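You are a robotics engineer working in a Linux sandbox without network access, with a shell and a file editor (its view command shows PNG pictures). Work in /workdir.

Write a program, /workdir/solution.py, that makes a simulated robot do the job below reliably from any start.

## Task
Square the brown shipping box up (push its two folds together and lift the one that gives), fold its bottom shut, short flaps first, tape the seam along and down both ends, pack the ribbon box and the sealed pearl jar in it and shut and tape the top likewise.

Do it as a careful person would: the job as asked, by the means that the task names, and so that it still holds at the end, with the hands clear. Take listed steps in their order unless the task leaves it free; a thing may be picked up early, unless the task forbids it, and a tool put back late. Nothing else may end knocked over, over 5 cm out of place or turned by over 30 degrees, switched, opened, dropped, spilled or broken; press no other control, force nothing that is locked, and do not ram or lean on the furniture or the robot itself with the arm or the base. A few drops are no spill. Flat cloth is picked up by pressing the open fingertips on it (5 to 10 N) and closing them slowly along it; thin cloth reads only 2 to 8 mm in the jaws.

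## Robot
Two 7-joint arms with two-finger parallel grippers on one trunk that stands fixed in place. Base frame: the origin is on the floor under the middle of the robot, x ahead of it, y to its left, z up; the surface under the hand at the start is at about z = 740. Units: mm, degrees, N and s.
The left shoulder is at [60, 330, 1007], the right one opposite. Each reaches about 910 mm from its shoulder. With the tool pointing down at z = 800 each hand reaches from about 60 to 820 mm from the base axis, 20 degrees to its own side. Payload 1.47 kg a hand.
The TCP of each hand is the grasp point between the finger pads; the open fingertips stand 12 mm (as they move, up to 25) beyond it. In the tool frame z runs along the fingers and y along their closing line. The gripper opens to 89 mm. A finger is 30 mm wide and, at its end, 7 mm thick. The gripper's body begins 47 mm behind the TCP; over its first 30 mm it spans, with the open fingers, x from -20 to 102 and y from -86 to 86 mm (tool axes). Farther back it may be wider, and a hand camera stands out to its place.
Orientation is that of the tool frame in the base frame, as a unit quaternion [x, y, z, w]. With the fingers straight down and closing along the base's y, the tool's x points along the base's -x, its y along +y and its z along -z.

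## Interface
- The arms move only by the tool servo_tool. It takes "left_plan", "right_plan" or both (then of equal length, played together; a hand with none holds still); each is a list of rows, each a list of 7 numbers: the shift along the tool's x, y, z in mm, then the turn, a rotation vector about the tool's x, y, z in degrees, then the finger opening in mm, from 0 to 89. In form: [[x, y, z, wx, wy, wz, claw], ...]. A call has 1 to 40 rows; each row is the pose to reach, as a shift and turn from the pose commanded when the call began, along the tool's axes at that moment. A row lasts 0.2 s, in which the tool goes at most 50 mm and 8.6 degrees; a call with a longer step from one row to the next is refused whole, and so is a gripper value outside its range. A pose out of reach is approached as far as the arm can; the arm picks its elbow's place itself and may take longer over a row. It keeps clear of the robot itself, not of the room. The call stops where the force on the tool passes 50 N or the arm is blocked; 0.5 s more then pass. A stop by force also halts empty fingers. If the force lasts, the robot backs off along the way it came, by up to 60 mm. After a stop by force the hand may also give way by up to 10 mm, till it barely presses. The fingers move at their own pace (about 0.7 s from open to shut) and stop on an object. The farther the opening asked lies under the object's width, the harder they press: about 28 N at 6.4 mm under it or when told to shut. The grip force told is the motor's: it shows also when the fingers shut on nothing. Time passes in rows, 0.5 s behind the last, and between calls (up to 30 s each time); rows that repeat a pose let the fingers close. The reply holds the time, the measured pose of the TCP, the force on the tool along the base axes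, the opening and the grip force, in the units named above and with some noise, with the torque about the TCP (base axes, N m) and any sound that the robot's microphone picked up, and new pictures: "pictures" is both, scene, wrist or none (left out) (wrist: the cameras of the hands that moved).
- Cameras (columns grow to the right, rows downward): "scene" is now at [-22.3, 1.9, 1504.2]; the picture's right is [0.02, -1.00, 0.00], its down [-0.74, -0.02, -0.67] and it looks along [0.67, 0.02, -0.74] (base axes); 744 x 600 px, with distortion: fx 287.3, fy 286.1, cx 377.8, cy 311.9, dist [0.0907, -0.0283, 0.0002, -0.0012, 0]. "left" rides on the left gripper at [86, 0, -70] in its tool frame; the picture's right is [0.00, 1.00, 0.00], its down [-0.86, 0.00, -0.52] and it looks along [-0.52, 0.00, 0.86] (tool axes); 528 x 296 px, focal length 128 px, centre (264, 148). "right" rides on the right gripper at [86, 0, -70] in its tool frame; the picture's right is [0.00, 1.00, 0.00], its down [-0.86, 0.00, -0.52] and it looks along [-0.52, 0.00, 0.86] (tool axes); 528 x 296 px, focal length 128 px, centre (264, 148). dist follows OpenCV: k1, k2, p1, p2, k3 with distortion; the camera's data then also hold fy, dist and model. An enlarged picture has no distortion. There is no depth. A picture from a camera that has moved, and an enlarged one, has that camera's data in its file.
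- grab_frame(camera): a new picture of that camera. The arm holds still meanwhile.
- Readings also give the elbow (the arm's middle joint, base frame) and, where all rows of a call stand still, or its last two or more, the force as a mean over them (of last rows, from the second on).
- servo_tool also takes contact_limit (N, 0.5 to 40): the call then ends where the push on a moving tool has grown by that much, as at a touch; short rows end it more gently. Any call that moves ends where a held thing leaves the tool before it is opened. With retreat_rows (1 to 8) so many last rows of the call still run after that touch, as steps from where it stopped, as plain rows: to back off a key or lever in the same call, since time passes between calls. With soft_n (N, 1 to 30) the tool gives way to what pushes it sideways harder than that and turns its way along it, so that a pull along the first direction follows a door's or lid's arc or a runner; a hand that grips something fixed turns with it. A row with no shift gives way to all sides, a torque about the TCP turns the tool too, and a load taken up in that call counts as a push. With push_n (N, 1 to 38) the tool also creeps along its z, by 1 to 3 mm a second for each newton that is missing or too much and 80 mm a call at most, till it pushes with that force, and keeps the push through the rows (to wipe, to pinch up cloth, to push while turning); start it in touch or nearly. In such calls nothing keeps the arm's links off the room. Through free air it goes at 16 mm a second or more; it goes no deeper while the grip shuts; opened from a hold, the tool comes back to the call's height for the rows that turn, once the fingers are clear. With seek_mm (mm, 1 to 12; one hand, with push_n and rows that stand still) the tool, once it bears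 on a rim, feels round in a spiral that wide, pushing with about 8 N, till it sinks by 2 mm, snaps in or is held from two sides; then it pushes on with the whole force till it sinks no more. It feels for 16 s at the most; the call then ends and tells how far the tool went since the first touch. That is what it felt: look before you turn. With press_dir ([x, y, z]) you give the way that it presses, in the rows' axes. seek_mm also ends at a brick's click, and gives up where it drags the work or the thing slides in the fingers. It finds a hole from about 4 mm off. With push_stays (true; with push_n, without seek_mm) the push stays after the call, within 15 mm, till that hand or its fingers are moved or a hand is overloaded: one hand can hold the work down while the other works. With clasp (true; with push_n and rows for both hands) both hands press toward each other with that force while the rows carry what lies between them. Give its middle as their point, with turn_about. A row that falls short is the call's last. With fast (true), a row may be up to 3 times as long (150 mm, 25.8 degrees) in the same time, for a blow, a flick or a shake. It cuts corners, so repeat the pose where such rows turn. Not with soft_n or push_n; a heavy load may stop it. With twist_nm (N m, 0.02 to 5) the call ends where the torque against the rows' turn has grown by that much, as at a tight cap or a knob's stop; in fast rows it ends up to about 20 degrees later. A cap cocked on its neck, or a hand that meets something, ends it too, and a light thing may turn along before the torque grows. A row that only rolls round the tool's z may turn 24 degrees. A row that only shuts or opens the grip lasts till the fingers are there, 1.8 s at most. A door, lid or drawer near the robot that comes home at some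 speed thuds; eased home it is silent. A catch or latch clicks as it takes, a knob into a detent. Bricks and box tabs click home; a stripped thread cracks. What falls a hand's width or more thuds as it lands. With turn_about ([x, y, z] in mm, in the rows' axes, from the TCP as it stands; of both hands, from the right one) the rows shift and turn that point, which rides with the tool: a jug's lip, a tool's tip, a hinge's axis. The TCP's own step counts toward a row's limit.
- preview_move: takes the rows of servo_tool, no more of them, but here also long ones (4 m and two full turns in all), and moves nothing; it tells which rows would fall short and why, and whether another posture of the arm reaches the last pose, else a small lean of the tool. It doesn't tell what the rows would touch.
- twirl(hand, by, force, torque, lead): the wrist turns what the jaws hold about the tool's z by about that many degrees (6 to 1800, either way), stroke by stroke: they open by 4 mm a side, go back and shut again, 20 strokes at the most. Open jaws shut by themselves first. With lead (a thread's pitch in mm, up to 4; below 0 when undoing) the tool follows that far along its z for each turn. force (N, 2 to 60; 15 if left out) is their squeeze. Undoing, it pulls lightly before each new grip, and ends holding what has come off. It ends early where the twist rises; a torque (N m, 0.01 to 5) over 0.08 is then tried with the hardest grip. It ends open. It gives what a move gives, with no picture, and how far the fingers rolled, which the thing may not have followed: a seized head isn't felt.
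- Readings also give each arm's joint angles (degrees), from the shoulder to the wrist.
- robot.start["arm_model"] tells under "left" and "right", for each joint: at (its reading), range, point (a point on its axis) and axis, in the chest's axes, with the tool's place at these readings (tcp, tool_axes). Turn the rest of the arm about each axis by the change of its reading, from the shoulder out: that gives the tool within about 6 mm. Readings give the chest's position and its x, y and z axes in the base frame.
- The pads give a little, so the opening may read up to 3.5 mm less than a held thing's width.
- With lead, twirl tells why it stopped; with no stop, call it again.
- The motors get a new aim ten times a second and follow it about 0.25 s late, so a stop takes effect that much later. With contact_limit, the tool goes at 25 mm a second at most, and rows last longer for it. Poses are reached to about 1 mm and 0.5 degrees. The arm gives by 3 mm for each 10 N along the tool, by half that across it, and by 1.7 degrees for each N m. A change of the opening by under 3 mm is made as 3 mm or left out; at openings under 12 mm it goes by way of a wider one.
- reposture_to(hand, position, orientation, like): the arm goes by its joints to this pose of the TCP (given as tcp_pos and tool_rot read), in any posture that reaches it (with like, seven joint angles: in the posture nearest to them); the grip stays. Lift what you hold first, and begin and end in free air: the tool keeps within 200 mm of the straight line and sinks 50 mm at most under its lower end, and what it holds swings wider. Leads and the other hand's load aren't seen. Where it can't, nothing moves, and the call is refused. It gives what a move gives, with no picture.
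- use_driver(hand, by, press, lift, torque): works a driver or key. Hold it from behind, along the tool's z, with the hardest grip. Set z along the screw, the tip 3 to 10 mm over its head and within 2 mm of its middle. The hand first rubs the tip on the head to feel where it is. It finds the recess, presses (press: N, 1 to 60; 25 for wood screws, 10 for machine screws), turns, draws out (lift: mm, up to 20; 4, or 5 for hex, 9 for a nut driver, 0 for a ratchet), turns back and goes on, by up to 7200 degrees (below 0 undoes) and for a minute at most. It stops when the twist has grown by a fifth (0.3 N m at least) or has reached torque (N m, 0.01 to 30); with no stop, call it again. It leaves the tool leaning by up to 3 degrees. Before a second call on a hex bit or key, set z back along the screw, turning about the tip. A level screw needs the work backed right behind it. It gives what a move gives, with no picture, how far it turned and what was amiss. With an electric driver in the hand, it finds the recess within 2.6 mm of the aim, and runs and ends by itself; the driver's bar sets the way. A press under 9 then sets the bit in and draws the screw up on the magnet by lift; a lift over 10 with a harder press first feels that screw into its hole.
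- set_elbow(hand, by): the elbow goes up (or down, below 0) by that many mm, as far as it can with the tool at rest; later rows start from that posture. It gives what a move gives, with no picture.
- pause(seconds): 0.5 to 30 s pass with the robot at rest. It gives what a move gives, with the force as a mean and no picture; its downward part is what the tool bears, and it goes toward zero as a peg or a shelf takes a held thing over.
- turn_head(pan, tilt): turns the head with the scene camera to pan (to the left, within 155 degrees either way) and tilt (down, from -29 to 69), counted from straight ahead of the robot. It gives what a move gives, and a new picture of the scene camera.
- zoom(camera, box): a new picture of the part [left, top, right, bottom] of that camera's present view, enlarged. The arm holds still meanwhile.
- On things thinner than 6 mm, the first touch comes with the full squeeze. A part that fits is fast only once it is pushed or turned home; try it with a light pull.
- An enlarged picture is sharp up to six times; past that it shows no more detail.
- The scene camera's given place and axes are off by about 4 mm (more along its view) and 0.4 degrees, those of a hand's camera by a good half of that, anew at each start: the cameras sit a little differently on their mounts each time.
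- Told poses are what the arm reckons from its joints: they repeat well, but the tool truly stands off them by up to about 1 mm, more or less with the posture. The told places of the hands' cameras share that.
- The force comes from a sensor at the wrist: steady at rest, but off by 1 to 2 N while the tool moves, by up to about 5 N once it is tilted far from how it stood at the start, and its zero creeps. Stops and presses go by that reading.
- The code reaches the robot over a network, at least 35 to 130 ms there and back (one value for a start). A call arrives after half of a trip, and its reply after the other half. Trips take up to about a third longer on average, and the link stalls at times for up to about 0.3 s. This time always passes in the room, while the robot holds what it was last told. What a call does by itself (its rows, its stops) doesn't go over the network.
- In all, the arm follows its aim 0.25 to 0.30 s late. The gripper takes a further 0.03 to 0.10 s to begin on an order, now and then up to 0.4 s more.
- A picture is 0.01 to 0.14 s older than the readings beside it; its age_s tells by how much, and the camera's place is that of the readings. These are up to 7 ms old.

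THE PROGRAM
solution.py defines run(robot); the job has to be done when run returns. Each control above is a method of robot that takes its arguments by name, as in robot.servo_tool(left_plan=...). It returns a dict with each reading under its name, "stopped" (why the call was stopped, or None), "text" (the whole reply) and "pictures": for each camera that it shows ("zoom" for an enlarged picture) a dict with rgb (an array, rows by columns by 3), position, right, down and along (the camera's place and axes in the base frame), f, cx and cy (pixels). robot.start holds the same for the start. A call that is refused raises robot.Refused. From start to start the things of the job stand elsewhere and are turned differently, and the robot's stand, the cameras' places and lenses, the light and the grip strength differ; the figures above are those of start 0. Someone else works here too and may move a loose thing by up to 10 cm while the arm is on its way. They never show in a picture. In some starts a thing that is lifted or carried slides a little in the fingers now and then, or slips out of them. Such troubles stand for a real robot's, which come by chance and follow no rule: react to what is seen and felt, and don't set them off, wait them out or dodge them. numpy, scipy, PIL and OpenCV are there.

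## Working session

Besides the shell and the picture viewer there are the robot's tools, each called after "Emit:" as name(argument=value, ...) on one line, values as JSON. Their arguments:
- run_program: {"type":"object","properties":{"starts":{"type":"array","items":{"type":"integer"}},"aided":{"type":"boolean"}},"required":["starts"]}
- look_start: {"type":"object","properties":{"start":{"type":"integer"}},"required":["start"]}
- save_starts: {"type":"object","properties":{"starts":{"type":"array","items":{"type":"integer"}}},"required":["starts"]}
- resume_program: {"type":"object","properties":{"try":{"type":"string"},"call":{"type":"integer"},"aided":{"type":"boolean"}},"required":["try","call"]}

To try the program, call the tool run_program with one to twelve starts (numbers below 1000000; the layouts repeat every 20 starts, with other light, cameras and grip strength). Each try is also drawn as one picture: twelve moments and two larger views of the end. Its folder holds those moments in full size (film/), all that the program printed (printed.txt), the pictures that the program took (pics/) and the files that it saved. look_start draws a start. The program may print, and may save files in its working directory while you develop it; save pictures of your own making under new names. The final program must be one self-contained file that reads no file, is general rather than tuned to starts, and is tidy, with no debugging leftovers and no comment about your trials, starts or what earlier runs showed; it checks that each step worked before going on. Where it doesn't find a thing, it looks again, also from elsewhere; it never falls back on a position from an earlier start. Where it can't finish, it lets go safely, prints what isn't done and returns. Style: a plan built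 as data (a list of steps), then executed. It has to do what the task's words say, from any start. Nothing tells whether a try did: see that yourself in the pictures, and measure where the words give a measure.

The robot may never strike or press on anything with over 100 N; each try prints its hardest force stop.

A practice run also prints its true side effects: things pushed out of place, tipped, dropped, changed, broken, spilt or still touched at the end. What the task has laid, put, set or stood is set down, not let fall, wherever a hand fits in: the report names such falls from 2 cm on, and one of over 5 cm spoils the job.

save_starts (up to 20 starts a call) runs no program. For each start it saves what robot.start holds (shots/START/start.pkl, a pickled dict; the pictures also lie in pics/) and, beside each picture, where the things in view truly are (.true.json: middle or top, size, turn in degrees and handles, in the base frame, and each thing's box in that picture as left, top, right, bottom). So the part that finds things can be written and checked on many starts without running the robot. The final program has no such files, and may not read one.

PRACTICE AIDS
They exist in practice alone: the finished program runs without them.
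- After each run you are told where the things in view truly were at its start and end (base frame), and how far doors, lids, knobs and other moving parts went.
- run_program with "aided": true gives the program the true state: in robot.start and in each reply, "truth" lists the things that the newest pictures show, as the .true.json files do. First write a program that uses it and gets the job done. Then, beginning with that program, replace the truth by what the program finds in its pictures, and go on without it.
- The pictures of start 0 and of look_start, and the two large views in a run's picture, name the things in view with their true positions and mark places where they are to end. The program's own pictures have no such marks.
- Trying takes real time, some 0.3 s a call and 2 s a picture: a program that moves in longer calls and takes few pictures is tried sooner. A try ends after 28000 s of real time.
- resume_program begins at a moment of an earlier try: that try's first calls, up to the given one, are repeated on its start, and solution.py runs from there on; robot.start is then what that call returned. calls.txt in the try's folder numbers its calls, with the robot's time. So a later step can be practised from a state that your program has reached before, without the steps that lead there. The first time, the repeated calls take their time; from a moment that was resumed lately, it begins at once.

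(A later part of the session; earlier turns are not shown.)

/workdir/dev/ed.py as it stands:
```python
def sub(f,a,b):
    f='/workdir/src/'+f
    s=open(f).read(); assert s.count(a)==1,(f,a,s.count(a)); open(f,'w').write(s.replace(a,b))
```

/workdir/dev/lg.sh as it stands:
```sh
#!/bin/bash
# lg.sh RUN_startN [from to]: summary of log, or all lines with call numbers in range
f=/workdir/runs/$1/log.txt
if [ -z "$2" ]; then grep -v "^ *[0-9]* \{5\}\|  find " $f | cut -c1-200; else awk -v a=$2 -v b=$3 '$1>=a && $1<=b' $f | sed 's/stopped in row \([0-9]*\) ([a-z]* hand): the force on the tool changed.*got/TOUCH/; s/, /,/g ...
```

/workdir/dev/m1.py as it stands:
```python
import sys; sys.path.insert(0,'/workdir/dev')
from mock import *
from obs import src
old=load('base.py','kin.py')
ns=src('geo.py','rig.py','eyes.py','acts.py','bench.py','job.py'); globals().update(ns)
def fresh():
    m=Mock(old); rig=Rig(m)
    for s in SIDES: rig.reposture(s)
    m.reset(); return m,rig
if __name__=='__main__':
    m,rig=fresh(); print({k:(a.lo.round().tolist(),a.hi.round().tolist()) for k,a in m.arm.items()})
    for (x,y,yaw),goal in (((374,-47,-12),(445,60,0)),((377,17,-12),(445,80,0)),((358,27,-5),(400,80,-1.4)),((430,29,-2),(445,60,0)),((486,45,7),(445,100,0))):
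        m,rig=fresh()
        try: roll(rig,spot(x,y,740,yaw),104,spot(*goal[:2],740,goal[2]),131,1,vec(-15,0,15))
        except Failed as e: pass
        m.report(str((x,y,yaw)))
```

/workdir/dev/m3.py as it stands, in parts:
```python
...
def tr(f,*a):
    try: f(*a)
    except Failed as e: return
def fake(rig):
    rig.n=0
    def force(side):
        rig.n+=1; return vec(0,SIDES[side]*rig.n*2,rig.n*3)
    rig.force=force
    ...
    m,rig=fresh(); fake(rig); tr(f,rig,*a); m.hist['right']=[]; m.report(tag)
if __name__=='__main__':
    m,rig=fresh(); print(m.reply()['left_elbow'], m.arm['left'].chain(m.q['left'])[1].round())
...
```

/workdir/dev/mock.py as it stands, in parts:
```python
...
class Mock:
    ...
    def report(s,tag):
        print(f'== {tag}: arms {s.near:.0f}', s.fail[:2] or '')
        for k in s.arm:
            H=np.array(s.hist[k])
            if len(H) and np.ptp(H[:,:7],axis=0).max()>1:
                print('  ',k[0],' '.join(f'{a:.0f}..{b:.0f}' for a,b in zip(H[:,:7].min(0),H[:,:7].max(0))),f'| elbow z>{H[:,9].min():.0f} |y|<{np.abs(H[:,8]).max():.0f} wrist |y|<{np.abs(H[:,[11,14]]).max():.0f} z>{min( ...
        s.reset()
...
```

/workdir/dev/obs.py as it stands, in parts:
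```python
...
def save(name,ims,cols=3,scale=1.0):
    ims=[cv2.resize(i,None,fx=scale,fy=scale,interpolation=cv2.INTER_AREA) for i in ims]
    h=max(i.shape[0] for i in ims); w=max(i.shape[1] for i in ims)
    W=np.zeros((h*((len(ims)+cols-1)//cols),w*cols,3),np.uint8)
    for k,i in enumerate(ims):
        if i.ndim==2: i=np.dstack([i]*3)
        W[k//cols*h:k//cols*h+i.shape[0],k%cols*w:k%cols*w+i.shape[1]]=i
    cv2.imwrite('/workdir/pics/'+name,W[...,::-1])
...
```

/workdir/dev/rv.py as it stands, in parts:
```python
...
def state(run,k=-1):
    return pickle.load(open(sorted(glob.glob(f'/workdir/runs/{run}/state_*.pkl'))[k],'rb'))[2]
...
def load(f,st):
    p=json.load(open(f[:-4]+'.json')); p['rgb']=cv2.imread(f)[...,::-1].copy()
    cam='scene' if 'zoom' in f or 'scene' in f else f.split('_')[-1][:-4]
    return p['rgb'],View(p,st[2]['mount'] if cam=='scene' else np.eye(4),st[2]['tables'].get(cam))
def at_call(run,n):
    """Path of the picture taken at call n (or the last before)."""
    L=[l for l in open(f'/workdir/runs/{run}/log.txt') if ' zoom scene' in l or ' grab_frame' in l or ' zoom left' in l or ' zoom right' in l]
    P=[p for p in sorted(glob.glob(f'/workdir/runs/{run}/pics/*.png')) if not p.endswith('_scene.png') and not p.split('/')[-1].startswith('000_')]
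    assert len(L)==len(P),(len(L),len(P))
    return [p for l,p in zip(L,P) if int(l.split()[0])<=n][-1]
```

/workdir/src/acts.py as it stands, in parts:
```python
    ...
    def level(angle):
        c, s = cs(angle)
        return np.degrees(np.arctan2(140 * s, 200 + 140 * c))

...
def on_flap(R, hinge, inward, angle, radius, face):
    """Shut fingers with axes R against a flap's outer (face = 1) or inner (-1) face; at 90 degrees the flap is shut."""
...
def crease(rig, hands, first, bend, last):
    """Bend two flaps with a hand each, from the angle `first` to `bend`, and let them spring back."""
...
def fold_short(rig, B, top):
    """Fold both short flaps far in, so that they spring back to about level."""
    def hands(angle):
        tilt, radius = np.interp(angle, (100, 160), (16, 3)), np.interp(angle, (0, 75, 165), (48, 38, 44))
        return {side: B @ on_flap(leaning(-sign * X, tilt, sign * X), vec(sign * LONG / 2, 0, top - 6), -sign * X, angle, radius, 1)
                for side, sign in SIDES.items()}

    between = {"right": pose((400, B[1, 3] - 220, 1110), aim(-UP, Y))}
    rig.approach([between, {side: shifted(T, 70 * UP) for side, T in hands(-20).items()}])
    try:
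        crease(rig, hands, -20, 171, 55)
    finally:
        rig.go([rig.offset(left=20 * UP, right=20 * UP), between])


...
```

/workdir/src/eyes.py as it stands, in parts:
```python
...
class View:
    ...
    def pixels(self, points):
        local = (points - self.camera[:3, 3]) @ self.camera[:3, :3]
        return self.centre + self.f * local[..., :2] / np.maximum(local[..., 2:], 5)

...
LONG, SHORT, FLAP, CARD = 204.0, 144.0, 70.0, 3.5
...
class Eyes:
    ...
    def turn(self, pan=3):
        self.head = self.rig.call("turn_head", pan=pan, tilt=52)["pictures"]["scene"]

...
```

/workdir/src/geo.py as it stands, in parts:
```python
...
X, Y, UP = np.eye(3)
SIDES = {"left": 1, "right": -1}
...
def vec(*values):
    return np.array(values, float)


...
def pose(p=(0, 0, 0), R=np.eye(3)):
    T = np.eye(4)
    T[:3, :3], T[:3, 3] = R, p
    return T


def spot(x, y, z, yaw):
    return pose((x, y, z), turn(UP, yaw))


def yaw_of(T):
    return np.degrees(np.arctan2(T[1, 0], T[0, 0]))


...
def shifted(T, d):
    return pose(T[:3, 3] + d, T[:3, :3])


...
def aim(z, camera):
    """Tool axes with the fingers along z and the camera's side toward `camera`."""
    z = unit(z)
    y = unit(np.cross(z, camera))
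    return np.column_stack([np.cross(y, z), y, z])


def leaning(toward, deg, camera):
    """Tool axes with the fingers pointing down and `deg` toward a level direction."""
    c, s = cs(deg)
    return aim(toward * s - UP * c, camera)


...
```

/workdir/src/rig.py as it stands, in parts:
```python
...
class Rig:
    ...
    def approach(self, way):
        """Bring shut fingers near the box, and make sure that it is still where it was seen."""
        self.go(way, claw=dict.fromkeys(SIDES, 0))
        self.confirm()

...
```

```bash
cd /workdir && for s in 16 21; do n=$(dev/lg.sh 049_start$s | grep "== 11" | head -1 | awk '{print $1}'); dev/lg.sh 049_start$s $n $((n+26)) | grep -v "zoom\|repost"; echo; done; n=$(dev/lg.sh 048_start1 | grep "== 11" | head -1 | awk '{print $1}'); dev/lg.sh 048_start1 $n $((n+12)) | grep -v "zoom\|repost"
```

```text
 275 grab_frame right ['lies_in_box:1075','wrist:463'] 
 275 find pearl jar ([344.9,136.6],4) ('err',[-0.1,3.6],(-66.5))
 275 == 11 fold the top's short flaps t=558
 276 park:186 l[380,401,1130] F[0.4,0.2,0.5] w0.0 r[280,149,1050] F[-0.1,-0.6,0.5] w59.5 
 277 park:188 l[380,400,1130] F[0.3,0.1,0.0] w0.0 r[379,-330,1131] F[-0.1,-0.5,0.5] w59.5 
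 279 box 64.0 (79301,[359.3,135.7],(-9.6),(-1.2),[-0.0,3.0,-55.0,-57.0]) true [363.0,137.0,859.0] -10.0 ftf=-56
 280 approach:170 l[500,113,994] F[0.0,0.3,-0.6] w0.0 r[220,160,999] F[-0.3,0.0,0.4] w0.0 
 282 crease:585 l[499,113,926] F[0.2,0.2,-0.4] w0.0 r[220,159,926] F[-0.2,0.0,0.7] w0.0 
 283 crease:587 l[437,121,885] F[0.3,-1.2,2.5] w0.0 r[286,154,886] F[-2.2,1.1,3.9] w0.0 stopped in row 21 (left hand): the force on the tool passed its limit at 59 N (the readings are from a
 284 fold_short:607 l[436,123,905] F[0.3,0.0,0.2] w0.0 r[303,120,932] F[-0.4,-0.6,1.0] w0.0 
 284 !! FAILED the right hand fell short of its place [('shut_short',1152),('fold_short',607),('go',165)]
 285 park:186 l[436,123,1049] F[0.1,0.6,-0.6] w0.0 r[303,120,1050] F[-0.2,-0.4,0.3] w0.0 
 286 park:188 l[380,400,1130] F[0.3,0.2,0.3] w0.0 r[378,-330,1130] F[-0.3,-0.2,0.5] w0.0 
 286 == 11 fold the top's short flaps t=585
 287 box 64.0 (74978,[358.4,135.9],(-10.0),(-1.3),[0.0,43.0,-56.0,-56.0]) true [363.5,138.0,830.5] -11.0 ftf=-56 ltf=72 lw=87 rtf=68
 288 approach:170 l[498,111,994] F[0.2,0.2,-0.2] w0.0 r[218,161,997] F[-0.6,0.1,0.6] w0.0 
 290 crease:585 l[498,112,926] F[0.1,0.3,-0.6] w0.0 r[219,160,926] F[-0.4,0.2,0.7] w0.0 
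 291 crease:587 l[436,121,848] F[-2.9,0.8,3.5] w0.0 r[283,149,849] F[3.8,-0.1,3.1] w0.0 
 292 crease:589 l[448,120,906] F[0.5,0.3,-0.3] w0.0 r[269,152,906] F[-0.3,-0.1,0.7] w0.0 
 293 crease:590 l[448,121,996] F[0.2,0.3,-0.6] w0.0 r[268,151,996] F[-0.2,0.0,0.5] w0.0 
 294 fold_short:607 l[448,120,1016] F[0.2,0.2,-0.2] w0.0 r[400,-84,1109] F[-0.4,-0.7,0.3] w0.0 
 294 == 12 fold the top's long flaps t=608
 295 park:186 l[448,120,1050] F[0.1,0.2,-0.4] w0.0 r[400,-84,1109] F[-0.3,-0.5,0.5] w0.0 
 296 park:188 l[380,400,1130] F[0.1,0.4,-0.4] w0.0 r[379,-330,1130] F[-0.3,-0.8,0.5] w0.0 
 297 box 64.0 (74061,[358.2,137.9],(-10.2),(-1.1),[93.0,96.0,-55.0,-57.0]) true [363.0,139.0,830.5] -11.0 ftf=-56 ltf=95 lw=87 rtf=88
 298 approach:170 l[389,306,1006] F[-1.2,0.9,0.2] w0.0 r[327,-30,1004] F[-0.8,-1.7,0.2] w0.0 
 300 raise_long:640 l[389,306,896] F[-0.6,1.2,-0.3] w0.0 r[328,-30,896] F[-0.9,-1.8,0.0] w0.0 
 301 raise_long:641 l[367,181,920] F[-0.5,4.5,1.1] w0.0 r[351,95,922] F[-1.9,-4.4,1.2] w0.0 

 266 grab_frame right ['lies_in_box:1075','wrist:463'] 
 266 find pearl jar ([358.9,120.1],0) ('err',[8.9,1.1],(-85.9))
 266 == 11 fold the top's short flaps t=550
 267 park:186 l[380,400,1130] F[-0.3,0.7,-1.1] w0.0 r[286,135,1049] F[-0.1,0.6,-0.1] w60.0 
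 268 park:188 l[380,400,1130] F[-0.6,0.8,-0.6] w0.0 r[380,-330,1132] F[0.0,0.4,0.0] w60.0 
 269 box 64.0 (78122,[364.4,120.5],(-10.1),(-1.6),[2.0,3.0,-54.0,-57.0]) true [366.5,120.5,859.0] -10.0 ftf=-57
 270 approach:170 l[504,96,994] F[-0.6,0.7,-1.0] w0.0 r[222,145,995] F[0.0,0.1,0.3] w0.0 
 272 crease:585 l[503,96,926] F[-0.2,0.6,-0.9] w0.0 r[226,145,926] F[0.1,0.4,0.2] w0.0 
 273 crease:587 l[441,107,885] F[-0.1,-0.2,-0.6] w0.0 r[294,141,882] F[-0.4,2.2,4.5] w0.0 stopped in row 21 (left hand): the force on the tool passed its limit at 56 N (the readings are from
 274 fold_short:607 l[442,107,905] F[-0.2,0.7,-0.6] w0.0 r[399,-99,1109] F[-0.2,0.2,0.1] w0.0 
 274 !! FAILED stopped in row 21 (left hand): the force on the tool passed its limit at 56 N (the readings are from after the stop); the commanded pose is now the measured one [('shut_short'
 275 park:186 l[441,108,1050] F[0.1,0.4,-0.7] w0.0 r[399,-99,1109] F[-0.2,0.2,0.0] w0.0 
 276 park:188 l[380,400,1130] F[-0.6,0.4,-0.9] w0.0 r[380,-330,1130] F[-0.2,0.1,-0.1] w0.0 
 276 == 11 fold the top's short flaps t=577
 277 box 64.0 (74978,[362.4,122.6],(-9.8),(-2.0),[0.0,43.0,-54.0,-57.0]) true [365.5,122.5,859.0] -9.0 ftf=-56 ltf=75 rtf=90
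 278 approach:170 l[502,99,994] F[-0.2,0.1,-1.1] w0.0 r[224,147,995] F[0.0,0.3,-0.2] w0.0 
 280 crease:585 l[502,98,926] F[-0.5,0.4,-0.8] w0.0 r[224,146,925] F[0.0,0.5,0.0] w0.0 
 281 crease:587 l[440,109,848] F[-3.0,0.6,1.8] w0.0 r[287,137,850] F[4.3,0.0,3.3] w0.0 
 282 crease:589 l[452,107,906] F[-0.2,0.3,-1.0] w0.0 r[272,138,907] F[0.2,0.5,-0.2] w0.0 
 283 crease:590 l[452,107,997] F[-0.3,0.4,-0.7] w0.0 r[273,138,997] F[0.0,0.3,-0.2] w0.0 
 284 fold_short:607 l[452,107,1016] F[-0.5,0.4,-1.0] w0.0 r[400,-99,1109] F[-0.2,0.4,0.0] w0.0 
 284 == 12 fold the top's long flaps t=600
 285 park:186 l[451,108,1051] F[-0.6,0.2,-1.2] w0.0 r[400,-98,1109] F[-0.2,0.3,-0.1] w0.0 
 286 park:188 l[379,399,1130] F[-0.3,0.4,-0.7] w0.0 r[379,-329,1131] F[-0.2,0.4,-0.1] w0.0 
 287 box 64.0 (74353,[363.0,123.5],(-9.0),(-0.7),[90.0,98.0,-54.0,-58.0]) true [365.5,123.0,859.0] -9.0 ftf=-56 ltf=94 rtf=90
 288 approach:170 l[390,292,1004] F[-0.5,0.8,-0.5] w0.0 r[336,-45,1005] F[-0.1,0.5,0.1] w0.0 
 290 raise_long:640 l[389,293,895] F[-0.3,0.5,-0.8] w0.0 r[337,-45,895] F[-0.1,0.6,0.0] w0.0 
 291 raise_long:641 l[370,166,922] F[-0.2,4.3,1.2] w0.0 r[356,81,921] F[-0.3,-1.1,2.2] w0.0 
 292 raise_long:642 l[383,250,939] F[-0.1,0.5,-0.6] w0.0 r[343,-3,938] F[0.0,0.5,0.0] w0.0 

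 264 grab_frame right ['lies_in_box:1059','wrist:463'] 
 264 find pearl jar ([351.3,91.6],-2) ('err',[2.3,0.6],(-88.4))
 264 == 11 fold the top's short flaps t=552
 265 park:186 l[380,400,1130] F[0.2,-0.4,-0.4] w0.0 r[285,110,1049] F[-0.2,0.6,0.1] w59.7 
 266 park:188 l[380,400,1130] F[-0.1,-0.1,-0.3] w0.0 r[380,-330,1131] F[-0.2,0.7,0.2] w59.7 
 268 box 64.0 (78471,[363.6,94.3],(-10.9),(-1.1),[0.0,3.0,-56.0,-60.0]) true [365.0,94.5,859.0] -11.0 btf=-60 ftf=-56
 269 approach:170 l[502,67,996] F[0.3,-0.8,-0.4] w0.0 r[225,122,999] F[0.0,0.4,0.3] w0.0 
 271 crease:585 l[502,68,926] F[0.1,-0.3,-0.2] w0.0 r[225,121,926] F[-0.3,0.6,0.4] w0.0 
 272 crease:587 l[441,79,848] F[-3.1,0.1,2.3] w0.0 r[288,109,849] F[3.5,1.4,2.2] w0.0 
 273 crease:589 l[452,77,907] F[-0.1,-0.6,-0.5] w0.0 r[275,112,906] F[-0.1,0.3,0.1] w0.0 
 274 crease:590 l[453,77,996] F[0.2,-0.8,-0.5] w0.0 r[274,111,996] F[-0.1,0.4,0.2] w0.0 
 275 fold_short:607 l[453,77,1017] F[0.0,-0.6,-0.6] w0.0 r[401,-126,1110] F[-0.3,0.7,0.2] w0.0 
 275 == 12 fold the top's long flaps t=581
 276 park:186 l[453,77,1050] F[0.3,-0.5,-0.3] w0.0 r[401,-125,1110] F[-0.2,0.8,0.2] w0.0 
```

```bash
cd /workdir && cat > dev/m4.py <<'E'
from m3 import *
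def fold2(rig,B,top,far):
    sg={far:1,('left' if far=='right' else 'right'):-1}
    def hands(angle):
        tilt, radius = np.interp(angle, (100, 160), (16, 3)), np.interp(angle, (0, 75, 165), (48, 38, 44))
        return {side: B @ on_flap(leaning(-sign * X, tilt, sign * X), vec(sign * LONG / 2, 0, top - 6), -sign * X, angle, radius, 1) for side, sign in sg.items()}
    near=[s for s in sg if sg[s]<0][0]; k=SIDES[near]
    between = {near: pose((400, B[1, 3] +k* 220, 1110), aim(-UP, -k*Y))}
    rig.approach([between, {side: shifted(T, 70 * UP) for side, T in hands(-20).items()}])
    crease(rig, hands, -20, 171, 55)
if __name__=='__main__':
  S=lambda x,y,w: spot(x,y,740,w)
  for B,top in ((S(445,60,0),128),(S(445,120,0),128),(S(445,140,0),195),(S(400,140,-1),195),(S(365,60,-10),128),(S(365,94,-11),128),(S(364,120,-10),128),(S(360,136,-10),128),(S(365,94,0),128),(S(365,140,0),128)):
    for far in ('left','right'):
        m,rig=fresh(); fake(rig); tr(fold2,rig,B,top,far); 
        if far=='left': m.hist={k:[] for k in m.hist}
        else: m.hist['right']=[]
        m.fail=[f for f in m.fail][:1]
        m.report(f'{B[0,3]:.0f} {B[1,3]:.0f} {yaw_of(B):.0f} {top} far={far}')
  print({k:(a.lo.round().tolist(),a.hi.round().tolist()) for k,a in m.arm.items()})
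E
dev/py dev/m4.py
```

```text
== 445 60 0 128 far=left: arms 146 
== 445 60 0 128 far=right: arms 153 [('right', [573.0, 36.0, 1004.0])]
   l -1..49 -33..-2 -9..6 116..151 -19..-3 35..91 -136..-14 | elbow z>1280 |y|<405 wrist |y|<391 z>997 x 198..326
== 445 120 0 128 far=left: arms 141 
== 445 120 0 128 far=right: arms 156 [('right', [563.0, 70.0, 1011.0])]
   l -1..49 -42..-9 -15..-0 116..159 -21..-3 35..91 -141..-15 | elbow z>1261 |y|<442 wrist |y|<395 z>997 x 193..324
== 445 140 0 195 far=left: arms 130 
== 445 140 0 195 far=right: arms 156 [('right', [540.0, 36.0, 1078.0])]
   l -1..48 -44..-20 -17..-1 116..153 -18..-3 48..91 -141..-15 | elbow z>1253 |y|<455 wrist |y|<397 z>1064 x 188..324
== 400 140 -1 195 far=left: arms 132 
== 400 140 -1 195 far=right: arms 158 [('right', [522.0, 83.0, 1071.0])]
   l -1..50 -52..-27 -17..2 116..157 -17..-3 52..91 -138..-15 | elbow z>1228 |y|<481 wrist |y|<397 z>1064 x 147..324
== 365 60 -10 128 far=left: arms 143 
== 365 60 -10 128 far=right: arms 158 
   l -1..57 -47..-15 -9..8 116..162 -16..-3 36..91 -138..-14 | elbow z>1246 |y|<472 wrist |y|<391 z>997 x 128..326
== 365 94 -11 128 far=left: arms 135 
== 365 94 -11 128 far=right: arms 158 
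   l -1..57 -54..-20 -12..4 116..167 -17..-3 38..91 -141..-14 | elbow z>1220 |y|<501 wrist |y|<393 z>997 x 125..325
== 364 120 -10 128 far=left: arms 131 
== 364 120 -10 128 far=right: arms 158 
   l -1..56 -60..-25 -15..3 116..170 -18..-3 39..91 -141..-15 | elbow z>1199 |y|<516 wrist |y|<395 z>997 x 121..324
== 360 136 -10 128 far=left: arms 127 
== 360 136 -10 128 far=right: arms 158 
   l -1..55 -65..-27 -16..2 116..172 -18..-3 41..91 -142..-15 | elbow z>1179 |y|<528 wrist |y|<397 z>997 x 115..324
== 365 94 0 128 far=left: arms 146 
== 365 94 0 128 far=right: arms 158 
   l -1..54 -48..-18 -12..11 116..162 -15..-3 38..91 -130..-14 | elbow z>1242 |y|<467 wrist |y|<393 z>997 x 123..325
== 365 140 0 128 far=left: arms 141 
== 365 140 0 128 far=right: arms 158 [('right', [506.0, 140.0, 996.0])]
   l -1..53 -57..-25 -17..7 116..168 -16..-3 40..91 -133..-15 | elbow z>1210 |y|<499 wrist |y|<397 z>997 x 118..324
{'left': ([-175.0, -116.0, -175.0, -3.0, -175.0, -95.0, -175.0], [175.0, 118.0, 175.0, 181.0, 175.0, 178.0, 175.0]), 'right': ([-175.0, -116.0, -175.0, -3.0, -175.0, -95.0, -175.0], [175.0, 118.0, 175.0, 181.0, 175.0, 178.0, 175.0])}
```

```bash
cd /workdir && cat > dev/t.py <<'E'
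from ed import sub
sub('acts.py','''    """Fold both short flaps far in, so that they spring back to about level."""
''','''    """Fold both short flaps far in, so that they spring back to about level. The wrists lean apart, each to its own side."""
''')
sub('acts.py','''on_flap(leaning(-sign * X, tilt, sign * X), vec(sign''','''on_flap(turn(X, -7 * sign) @ leaning(-sign * X, tilt, sign * X), vec(sign''')
E
dev/py dev/t.py; cat > dev/t2.py <<'E'
from m3 import *
S=lambda x,y,w: spot(x,y,740,w)
for B,top in ((S(445,0,0),195),(S(445,60,0),128),(S(445,140,0),195),(S(400,140,-1),195),(S(365,60,-10),128),(S(364,120,-10),128),(S(360,140,-10),128)):
    m,rig=fresh(); fake(rig); tr(fold_short,rig,B,top); m.report(f'{B[0,3]:.0f} {B[1,3]:.0f} {yaw_of(B):.0f} {top}')
E
dev/py dev/t2.py
```

```text
== 445 0 0 195: arms 159 [('left', [586.0, 2.0, 1063.0]), ('left', [586.0, 2.0, 1063.0])]
   l -3..22 -28..51 -7..15 34..116 -3..7 58..109 -9..34 | elbow z>1154 |y|<332 wrist |y|<400 z>1062 x 305..592
   r 2..48 -29..-5 -4..9 116..140 -10..4 40..91 -137..-5 | elbow z>1289 |y|<387 wrist |y|<324 z>1062 x 198..328
== 445 60 0 128: arms 155 
   l -3..17 -28..37 -7..12 60..116 -3..8 48..95 -9..25 | elbow z>1210 |y|<332 wrist |y|<400 z>995 x 305..588
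   r 2..45 -29..10 0..17 112..137 -18..1 31..91 -129..-5 | elbow z>1287 |y|<354 wrist |y|<320 z>995 x 207..331
== 445 140 0 195: arms 151 
   l -3..12 -28..33 -7..8 55..116 -3..9 57..105 -9..18 | elbow z>1225 |y|<332 wrist |y|<400 z>1062 x 305..585
   r 2..42 -29..16 1..25 99..117 -19..2 46..91 -119..-4 | elbow z>1276 |y|<342 wrist |y|<315 z>1062 x 213..337
== 400 140 -1 195: arms 151 
   l -3..11 -28..21 -7..10 73..124 -3..10 55..99 -9..17 | elbow z>1262 |y|<332 wrist |y|<400 z>1062 x 305..540
   r 2..44 -29..11 1..28 102..118 -19..2 47..91 -115..-4 | elbow z>1285 |y|<342 wrist |y|<315 z>1062 x 174..337
== 365 60 -10 128: arms 153 
   l -3..17 -28..25 -7..17 82..126 -3..9 44..92 -9..19 | elbow z>1251 |y|<332 wrist |y|<400 z>995 x 305..514
   r 2..47 -29..4 0..28 112..136 -22..1 32..91 -107..-5 | elbow z>1289 |y|<360 wrist |y|<320 z>995 x 139..331
== 364 120 -10 128: arms 149 
   l -3..14 -28..19 -7..13 90..132 -3..10 44..92 -9..12 | elbow z>1266 |y|<332 wrist |y|<400 z>995 x 305..509
   r 2..45 -29..15 1..31 107..124 -28..2 36..91 -97..-4 | elbow z>1279 |y|<343 wrist |y|<316 z>995 x 147..336
== 360 140 -10 128: arms 147 
   l -3..13 -28..17 -7..12 93..135 -3..10 44..92 -9..10 | elbow z>1272 |y|<332 wrist |y|<400 z>995 x 305..504
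   r 2..46 -29..18 1..33 105..120 -30..2 38..91 -93..-4 | elbow z>1272 |y|<342 wrist |y|<315 z>995 x 147..337
```

```bash
cd /workdir && for s in 25 31; do n=$(dev/lg.sh 049_start$s | grep "FAILED" | head -1 | awk '{print $1}'); dev/lg.sh 049_start$s $((n-9)) $((n+24)) | grep -v "zoom\|repost\|grab_"; echo; done
```

```text
 212 box 64.0 (97429,[441.6,84.3],(-2.8),(-2.0),[2.0,2.0,-57.0,-58.0]) true [444.5,84.0,859.0] -3.0 btf=-56 ftf=-59
 212 == 9 pack the ribbon box t=426
 213 box 64.0 (97682,[442.1,84.3],(-2.8),(-1.9),[0.0,2.0,-58.0,-58.0]) true [444.5,84.0,859.0] -3.0 btf=-56 ftf=-59
 214 find ribbon box ([614.7,-208.0],-132) ('err',[-1.3,-1.0],(1.2))
 215 reach:1028 r[607,-218,954] F[0.5,-0.2,-0.5] w69.8 
 216 find ribbon box ([614.8,-209.7],46) ('err',[-1.2,-2.7],(-0.6))
 217 reach:1028 r[606,-218,859] F[0.5,0.2,-0.1] w69.8 
 218 find ribbon box ([614.5,-209.3],47) ('err',[-1.5,-2.3],(0.1))
 219 reach:1033 r[606,-218,794] F[0.7,0.3,-0.3] w69.8 
 220 grip:178 r[607,-218,795] F[0.2,-0.4,0.7] w47.6 
 221 pack:1202 r[590,-184,1011] F[0.1,-0.2,-0.1] w43.7 stopped in row 11 (right hand): the held thing left the tool; the commanded pose is now the measured one heard: thud
 221 !! FAILED stopped in row 11 (right hand): the held thing left the tool; the commanded pose is now the measured one [('pack',1202),('go',161),('work',157)]
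 222 park:186 l[379,400,1130] F[-0.4,0.2,-0.1] w0.0 r[589,-184,1050] F[0.2,0.0,0.0] w43.7 
 223 park:188 l[380,400,1130] F[-0.4,0.0,-0.2] w0.0 r[380,-331,1129] F[0.4,0.3,-0.3] w43.7 
 223 == 9 pack the ribbon box t=444
 224 box 64.0 (98806,[442.2,84.2],(-2.8),(-1.9),[-0.0,2.0,-59.0,-58.0]) true [444.5,84.0,859.0] -3.0 btf=-56 ftf=-59
 225 lies_in_box:1073 r[362,89,1030] F[0.3,0.3,0.1] w43.7 
 226 find ribbon box None 
 227 park:186 l[380,400,1130] F[-0.4,-0.2,-0.2] w0.0 r[361,88,1050] F[0.3,0.1,-0.6] w43.7 
 228 park:188 l[380,400,1131] F[-0.5,0.1,-0.3] w0.0 r[381,-330,1130] F[0.4,0.3,-0.3] w43.7 
 229 find ribbon box ([612.9,-206.0],-132) ('err',[-1.1,-0.0],(-0.1))
 230 reach:1028 r[603,-213,954] F[0.1,0.0,-0.3] w69.4 
 231 find ribbon box ([613.8,-207.4],48) ('err',[-0.2,-1.4],(-0.3))
 232 reach:1028 r[604,-216,859] F[0.3,0.0,0.0] w69.4 
 233 find ribbon box ([612.6,-208.6],48) ('err',[-1.4,-2.6],(-0.1))
 234 reach:1033 r[604,-215,794] F[0.3,0.2,-0.1] w69.4 
 235 grip:178 r[605,-215,795] F[0.3,-0.4,-0.4] w47.6 
 236 pack:1202 r[469,65,1018] F[0.5,0.2,-1.3] w47.6 
 238 set_down:657 r[469,65,862] F[0.7,0.2,-1.4] w47.6 
 239 set_down:658 r[469,65,828] F[0.6,0.1,-0.8] w47.6 
 240 set_down:658 r[469,65,803] F[0.2,0.3,-0.2] w47.6 TOUCH 
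 241 grip:178 r[469,65,803] F[0.1,0.2,0.2] w55.4 
 242 set_down:663 r[468,64,1003] F[0.2,0.0,-0.3] w55.4 
 243 lies_in_box:1073 r[362,89,1030] F[0.3,0.2,-0.4] w55.4 
 244 find ribbon box ([482.2,75.8],-93) ('err',[-0.8,-2.2],(0.3))
 244 == 10 pack the pearl jar t=488
 245 park:186 l[380,400,1131] F[-0.5,-0.1,-0.4] w0.0 r[363,88,1050] F[0.1,0.3,-0.8] w55.4 

 236 park:188 l[380,400,1130] F[-0.4,0.1,0.2] w0.0 r[380,-330,1130] F[0.2,-0.3,0.3] w55.3 
 237 box 64.0 (95389,[441.7,102.6],(-2.1),(-1.7),[0.0,3.0,-57.0,-57.0]) true [443.5,102.5,859.0] -2.0 ftf=-58
 238 find pearl jar ([409.9,-175.0],3) ('err',[-0.1,1.0],(-25.8))
 239 reach:1028 r[409,-174,971] F[0.3,-0.4,0.3] w75.1 
 240 find pearl jar ([407.0,-178.2],5) ('err',[-3.0,-2.2],(-24.3))
 241 reach:1028 r[410,-175,878] F[0.3,-0.4,0.3] w75.1 
 242 find pearl jar ([407.1,-177.0],0) ('err',[-2.9,-1.0],(-28.9))
 243 reach:1033 r[410,-176,812] F[0.3,-0.5,0.4] w75.1 
 244 grip:178 r[410,-175,812] F[0.3,-0.5,0.3] w52.9 
 245 pack:1202 r[410,-175,901] F[0.1,-0.2,0.2] w48.8 stopped in row 4 (right hand): the held thing left the tool; the commanded pose is now the measured one 
 245 !! FAILED stopped in row 4 (right hand): the held thing left the tool; the commanded pose is now the measured one [('pack',1202),('go',161),('work',157)]
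 246 park:186 l[380,400,1130] F[-0.4,0.4,0.1] w0.0 r[410,-176,1050] F[0.1,-0.5,0.6] w48.8 
 247 park:188 l[380,400,1130] F[-0.2,0.1,-0.2] w0.0 r[380,-330,1130] F[0.1,-0.2,0.3] w48.8 
 247 == 10 pack the pearl jar t=511
 248 box 64.0 (96346,[441.6,102.6],(-2.1),(-1.8),[-0.0,3.0,-58.0,-57.0]) true [443.5,102.5,859.0] -2.0 ftf=-58
 249 lies_in_box:1073 r[364,105,1029] F[0.5,-0.2,0.2] w48.8 
 250 find pearl jar None 
 251 park:186 l[380,400,1130] F[-0.4,0.3,0.0] w0.0 r[363,106,1050] F[0.7,-0.2,0.2] w48.8 
 252 park:188 l[380,400,1130] F[-0.8,0.2,-0.3] w0.0 r[381,-331,1130] F[0.2,-0.2,0.3] w48.8 
 253 find pearl jar ([402.8,-156.5],3) ('err',[-1.2,1.5],(-43.0))
 254 reach:1028 r[403,-156,971] F[0.3,-0.4,0.6] w74.8 
 255 find pearl jar ([401.1,-159.6],2) ('err',[-2.9,-1.6],(-43.8))
 256 reach:1028 r[403,-156,877] F[0.3,-0.3,0.5] w74.8 
 257 find pearl jar ([400.8,-158.2],7) ('err',[-3.2,-0.2],(-38.9))
 258 reach:1033 r[404,-157,812] F[0.2,-0.4,0.3] w74.8 
 259 grip:178 r[404,-157,812] F[0.3,-0.2,0.3] w52.9 
 260 pack:1202 r[424,96,1033] F[0.3,-0.3,-0.6] w52.9 
 262 set_down:657 r[423,97,878] F[0.7,-0.5,-0.6] w52.9 
 263 set_down:658 r[424,97,842] F[0.4,-0.3,-0.6] w52.9 
 264 set_down:658 r[424,98,820] F[0.6,-0.1,0.2] w52.9 TOUCH 
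 265 grip:178 r[424,98,820] F[0.6,-0.3,0.4] w60.0 
 266 set_down:663 r[424,97,1020] F[0.2,-0.3,0.1] w60.0 
 267 lies_in_box:1073 r[362,105,1030] F[0.4,-0.2,0.2] w60.0 
 268 find pearl jar ([434.3,97.0],1) ('err',[7.3,0.0],(-69.4))
 268 == 11 fold the top's short flaps t=553
 269 park:186 l[381,400,1130] F[-0.3,0.0,-0.1] w0.0 r[362,105,1049] F[0.3,-0.2,0.1] w60.0 
```

```bash
cd /workdir && cat > dev/t.py <<'E'
from rv import *
st=state('049_start18'); ims=[]
for n in (12,64):
    rgb,v=load(at_call('049_start18',n),st)
    for x,y in ((300,-200),(450,-80),(500,-100),(550,0),(600,100),(620,-200),(700,-250),(560,300)):
        u,w=np.round(v.pixels(vec(x,y,740))).astype(int); print((x,y),rgb[w-2:w+3,u-2:u+3].reshape(-1,3).mean(0).round(),end=' ')
    print(); print('leaflet',rgb[185:190,300:305].reshape(-1,3).mean(0),rgb[120:124,400:404].reshape(-1,3).mean(0), v.table)
    ims+=[rgb,(v.colours['table']*255).astype(np.uint8)]
save('t.png',ims,2,0.8)
# saturation share in all wide pictures
for d in sorted(glob.glob('/workdir/runs/04[1789]_start*')):
    f=sorted(glob.glob(d+'/pics/*_zoom.png'))
    if not f: continue
    im=cv2.imread(f[0])[...,::-1]; t=im[250:420,150:600].reshape(-1,3)
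    print(d.split('/')[-1],np.percentile(t,97,axis=0),end='; ')
E
dev/py dev/t.py
```

```text
(300, -200) [236. 225. 193.] (450, -80) [188. 175. 147.] (500, -100) [254. 251. 217.] (550, 0) [254. 245. 209.] (600, 100) [249. 237. 201.] (620, -200) [254. 247. 212.] (700, -250) [252. 243. 208.] (560, 300) [237. 226. 191.] 
leaflet [184.16 175.76 154.32] [121.875  118.8125 108.125 ] [ 0.04703408 -0.15545362  5.3802614 ]
(300, -200) [207. 196. 169.] (450, -80) [254. 250. 213.] (500, -100) [254. 251. 217.] (550, 0) [254. 245. 209.] (600, 100) [251. 239. 203.] (620, -200) [254. 248. 212.] (700, -250) [252. 242. 206.] (560, 300) [239. 226. 192.] 
leaflet [185.68 176.04 154.68] [125.75  122.75  111.875] [ 0.04703408 -0.15545362  5.3802614 ]
041_start0 [220. 221. 190.]; 041_start1 [209. 214. 202.]; 041_start2 [218. 200. 161.]; 041_start3 [201. 198. 179.]; 041_start4 [207. 192. 166.]; 041_start5 [255. 246. 219.]; 041_start6 [195. 182. 159.]; 041_start7 [209. 192. 150.]; 041_start8 [206. 209. 191.]; 041_start9 [248. 243. 226.]; 047_start1 [216. 220. 209.]; 047_start11 [234. 224. 195.]; 047_start12 [221. 215. 182.]; 047_start2 [217. 199. 160.]; 047_start3 [197. 195. 171.]; 047_start5 [254. 244. 218.]; 047_start6 [195. 182. 156.]; 047_start8 [206. 208. 190.]; 048_start1 [216. 220. 209.]; 048_start10 [184. 186. 165.]; 048_start12 [221. 215. 182.]; 048_start13 [215. 207. 178.]; 048_start14 [245. 223. 200.]; 048_start15 [237. 235. 204.]; 048_start6 [195. 182. 156.]; 048_start7 [222. 205. 160.]; 048_start8 [206. 208. 190.]; 048_start9 [249. 244. 226.]; 049_start16 [224. 213. 174.]; 049_start17 [225. 213. 187.]; 049_start18 [255. 247. 213.]; 049_start19 [255. 255. 234.]; 049_start21 [210. 199. 170.]; 049_start22 [225. 220. 190.]; 049_start23 [217. 206. 178.]; 049_start25 [240. 230. 197.];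 049_start31 [199. 187. 150.]; 049_start35 [200. 190. 163.]; 
```

View /workdir/pics/t.png

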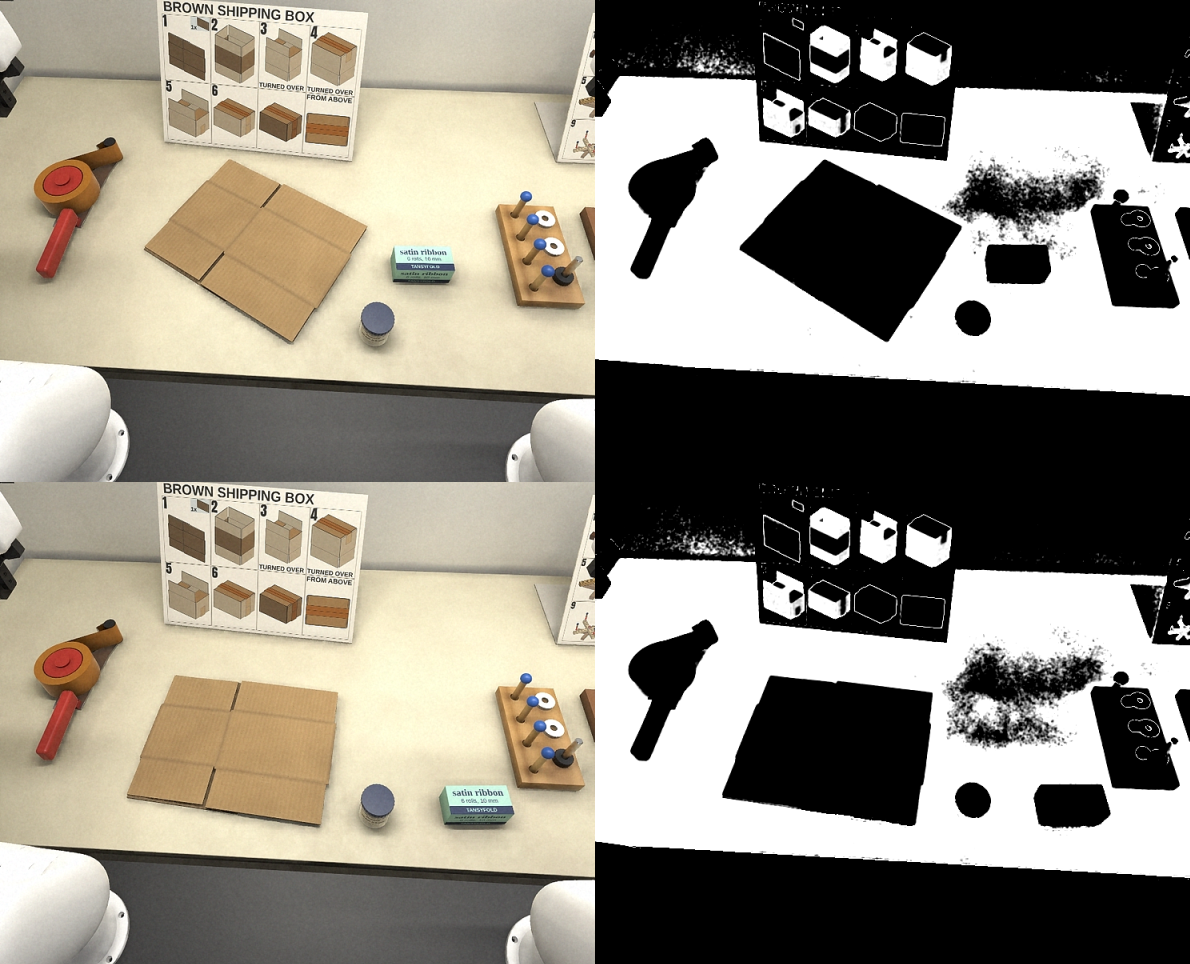

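```bash
cd /workdir && wc -l src/*.py && cat src/build.sh && cat src/geo.py src/rig.py
```

```text
  376 src/acts.py
  127 src/bench.py
   99 src/devx.py
  281 src/eyes.py
   86 src/geo.py
  136 src/hooks.py
  291 src/job.py
  111 src/rig.py
    8 src/tail.py
   18 src/x1.py
   23 src/x2.py
   25 src/x3.py
 1581 total
#!/bin/bash
# build.sh            -> final program
# build.sh dev 'STEPS=3' [state.pkl] -> with dev hooks
cd /workdir/src; cat geo.py rig.py eyes.py acts.py bench.py job.py > /workdir/solution.py
if [ "$1" = dev ]; then cat hooks.py >> /workdir/solution.py; echo "$2" >> /workdir/solution.py
  if [ -n "$3" ]; then python3 -c "import sys,zlib,base64; print('RESUME =',repr(base64.b64encode(zlib.compress(open(sys.argv[1],'rb').read())).decode()))" /workdir/$3 >> /workdir/solution.py; fi
fi
python3 -m py_compile /workdir/solution.py && echo ok
from contextlib import suppress

import cv2
import numpy as np
from scipy.optimize import minimize
from scipy.spatial.transform import Rotation as Rot

X, Y, UP = np.eye(3)
SIDES = {"left": 1, "right": -1}


class Failed(Exception):
    """A step did not work."""


# ---------------------------------------------------------------- geometry

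def vec(*values):
    return np.array(values, float)


def unit(v):
    return v / np.linalg.norm(v)


def cs(deg):
    return np.cos(np.radians(deg)), np.sin(np.radians(deg))


def turn(axis, deg):
    return Rot.from_rotvec(axis * np.radians(deg)).as_matrix()


def pose(p=(0, 0, 0), R=np.eye(3)):
    T = np.eye(4)
    T[:3, :3], T[:3, 3] = R, p
    return T


def spot(x, y, z, yaw):
    return pose((x, y, z), turn(UP, yaw))


def yaw_of(T):
    return np.degrees(np.arctan2(T[1, 0], T[0, 0]))


def carry(T, points):
    return np.asarray(points, float) @ T[:3, :3].T + T[:3, 3]


def shifted(T, d):
    return pose(T[:3, 3] + d, T[:3, :3])


def blend(A, B, k):
    w = Rot.from_matrix(A[:3, :3].T @ B[:3, :3]).as_rotvec()
    return pose(A[:3, 3] + k * (B[:3, 3] - A[:3, 3]), A[:3, :3] @ Rot.from_rotvec(k * w).as_matrix())


def gap(A, B):
    """Distance and angle between two poses."""
    return np.linalg.norm(A[:3, 3] - B[:3, 3]), np.degrees(Rot.from_matrix(A[:3, :3].T @ B[:3, :3]).magnitude())


def aim(z, camera):
    """Tool axes with the fingers along z and the camera's side toward `camera`."""
    z = unit(z)
    y = unit(np.cross(z, camera))
    return np.column_stack([np.cross(y, z), y, z])


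def leaning(toward, deg, camera):
    """Tool axes with the fingers pointing down and `deg` toward a level direction."""
    c, s = cs(deg)
    return aim(toward * s - UP * c, camera)


def placed(R, local, point):
    """The pose with axes R whose own point `local` lies at `point`."""
    return pose(point - R @ local, R)


def within(T, poses):
    """Both hands' poses, given in the frame T, in the base frame."""
    return {side: T @ P for side, P in poses.items()}


# ---------------------------------------------------------------- the arms

TIP = vec(15, 6, 24.4)          # corner of the shut fingers, in the tool frame
PARK = {"left": pose((380, 400, 1130), aim(-UP, X)), "right": pose((380, -330, 1130), aim(-UP, X))}
PARK_JOINTS = {"left": [-3, -27, -7, 117, -4, 90, -9], "right": [0, -28, 0, 118, 0, 90, 0]}


class Rig:
    """Moves the two hands through poses given in the base frame."""

    def __init__(self, robot):
        self.robot = robot
        self.reply = robot.start
        self.aimed = {side: self.at(side) for side in SIDES}
        self.claw = {side: 89.0 for side in SIDES}
        self.heard = ""
        self.confirm = lambda: None

    def at(self, side):
        return pose(self.reply[side + "_tcp_pos"], Rot.from_quat(self.reply[side + "_tool_rot"]).as_matrix())

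    def force(self, side):
        return vec(*self.reply[side + "_ft_force"])

    def width(self, side):
        return self.reply[side + "_gripper_width"]

    def holds(self, side, width):
        return abs(self.width(side) - width) < 7 and self.reply[side + "_grasp_force"] > 4

    def call(self, name, **arguments):
        try:
            reply = getattr(self.robot, name)(**arguments)
        except self.robot.Refused as refusal:
            raise Failed(f"{name} was refused: {refusal}") from refusal
        if "left_tcp_pos" in reply:
            self.reply = reply
        self.heard += "".join(line for line in reply["text"].splitlines() if line.startswith("heard"))
        return reply

    def play(self, way, mm, deg, hold, claw=None, **options):
        """Play a way (a list of {side: pose}) in even rows. Gives why it stopped, or None."""
        way = [way] if isinstance(way, dict) else way
        self.claw.update(claw or {})
        last = {side: self.aimed[side] for side in SIDES if side in (claw or {}) or any(side in w for w in way)}
        rows = []
        for poses in way:
            ahead = {**last, **poses}
            count = max(1, *(int(np.ceil(max(np.divide(gap(last[s], ahead[s]), (mm, deg))))) for s in last))
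            rows += [{s: blend(last[s], ahead[s], (k + 1) / count) for s in last} for k in range(count)]
            last = ahead
        rows += [last] * hold
        for first in range(0, len(rows), 40):
            part, plans = rows[first:first + 40], {}
            for side in last:
                steps = [np.linalg.inv(self.aimed[side]) @ row[side] for row in part]
                plans[side + "_plan"] = [[*S[:3, 3].tolist(), *Rot.from_matrix(S[:3, :3]).as_rotvec(degrees=True).tolist(),
                                          float(self.claw[side])] for S in steps]
            stopped = self.call("servo_tool", **plans, **options)["stopped"]
            self.aimed.update({side: self.at(side) for side in SIDES} if stopped else part[-1])
            if stopped:
                return stopped
        return None

    def work(self, way, mm=8.0, deg=5.0, hold=2, claw=None):
        """Move in touch with something: the arms' give stays in the aim."""
        stopped = self.play(way, mm, deg, hold, claw)
        if stopped:
            raise Failed(stopped)

    def go(self, way, mm=30.0, deg=7.0, hold=1, claw=None):
        """Move through free air."""
        self.work(way, mm, deg, hold, claw)
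        for side in {side for poses in ([way] if isinstance(way, dict) else way) for side in poses}:
            if np.any(np.greater(gap(self.aimed[side], self.at(side)), (20, 6))):
                self.aimed[side] = self.at(side)
                raise Failed(f"the {side} hand fell short of its place")
            self.aimed[side] = self.at(side)

    def approach(self, way):
        """Bring shut fingers near the box, and make sure that it is still where it was seen."""
        self.go(way, claw=dict.fromkeys(SIDES, 0))
        self.confirm()

    def feel(self, way, force=2.0, mm=2.0):
        """Move slowly until something is touched; tells whether it was."""
        return bool(self.play(way, mm, 2.0, 0, contact_limit=force))

    def grip(self, side, opening):
        self.work({}, hold=3, claw={side: opening})

    def offset(self, **shifts):
        return {side: shifted(self.aimed[side], d) for side, d in shifts.items()}

    def park(self):
        """Raise the hands, take them out of the camera's view and give the arms their usual posture."""
        if max(gap(self.at(side), PARK[side])[0] for side in SIDES) > 20:
            self.work({side: shifted(T, UP * max(0, 1050 - T[2, 3])) for side, T in self.aimed.items()}, 30, 7, 0)
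            self.aimed = {side: self.at(side) for side in SIDES}
            self.work(PARK, 30, 7, 1)
        for side in SIDES:
            if np.abs(vec(*self.reply[side + "_joint angles"]) - PARK_JOINTS[side]).max() > 20:
                self.reposture(side)
            self.aimed[side] = self.at(side)

    def reposture(self, side):
        self.call("reposture_to", hand=side, position=PARK[side][:3, 3].tolist(),
                  orientation=Rot.from_matrix(PARK[side][:3, :3]).as_quat().tolist(), like=PARK_JOINTS[side])
        self.aimed[side] = self.at(side)
```

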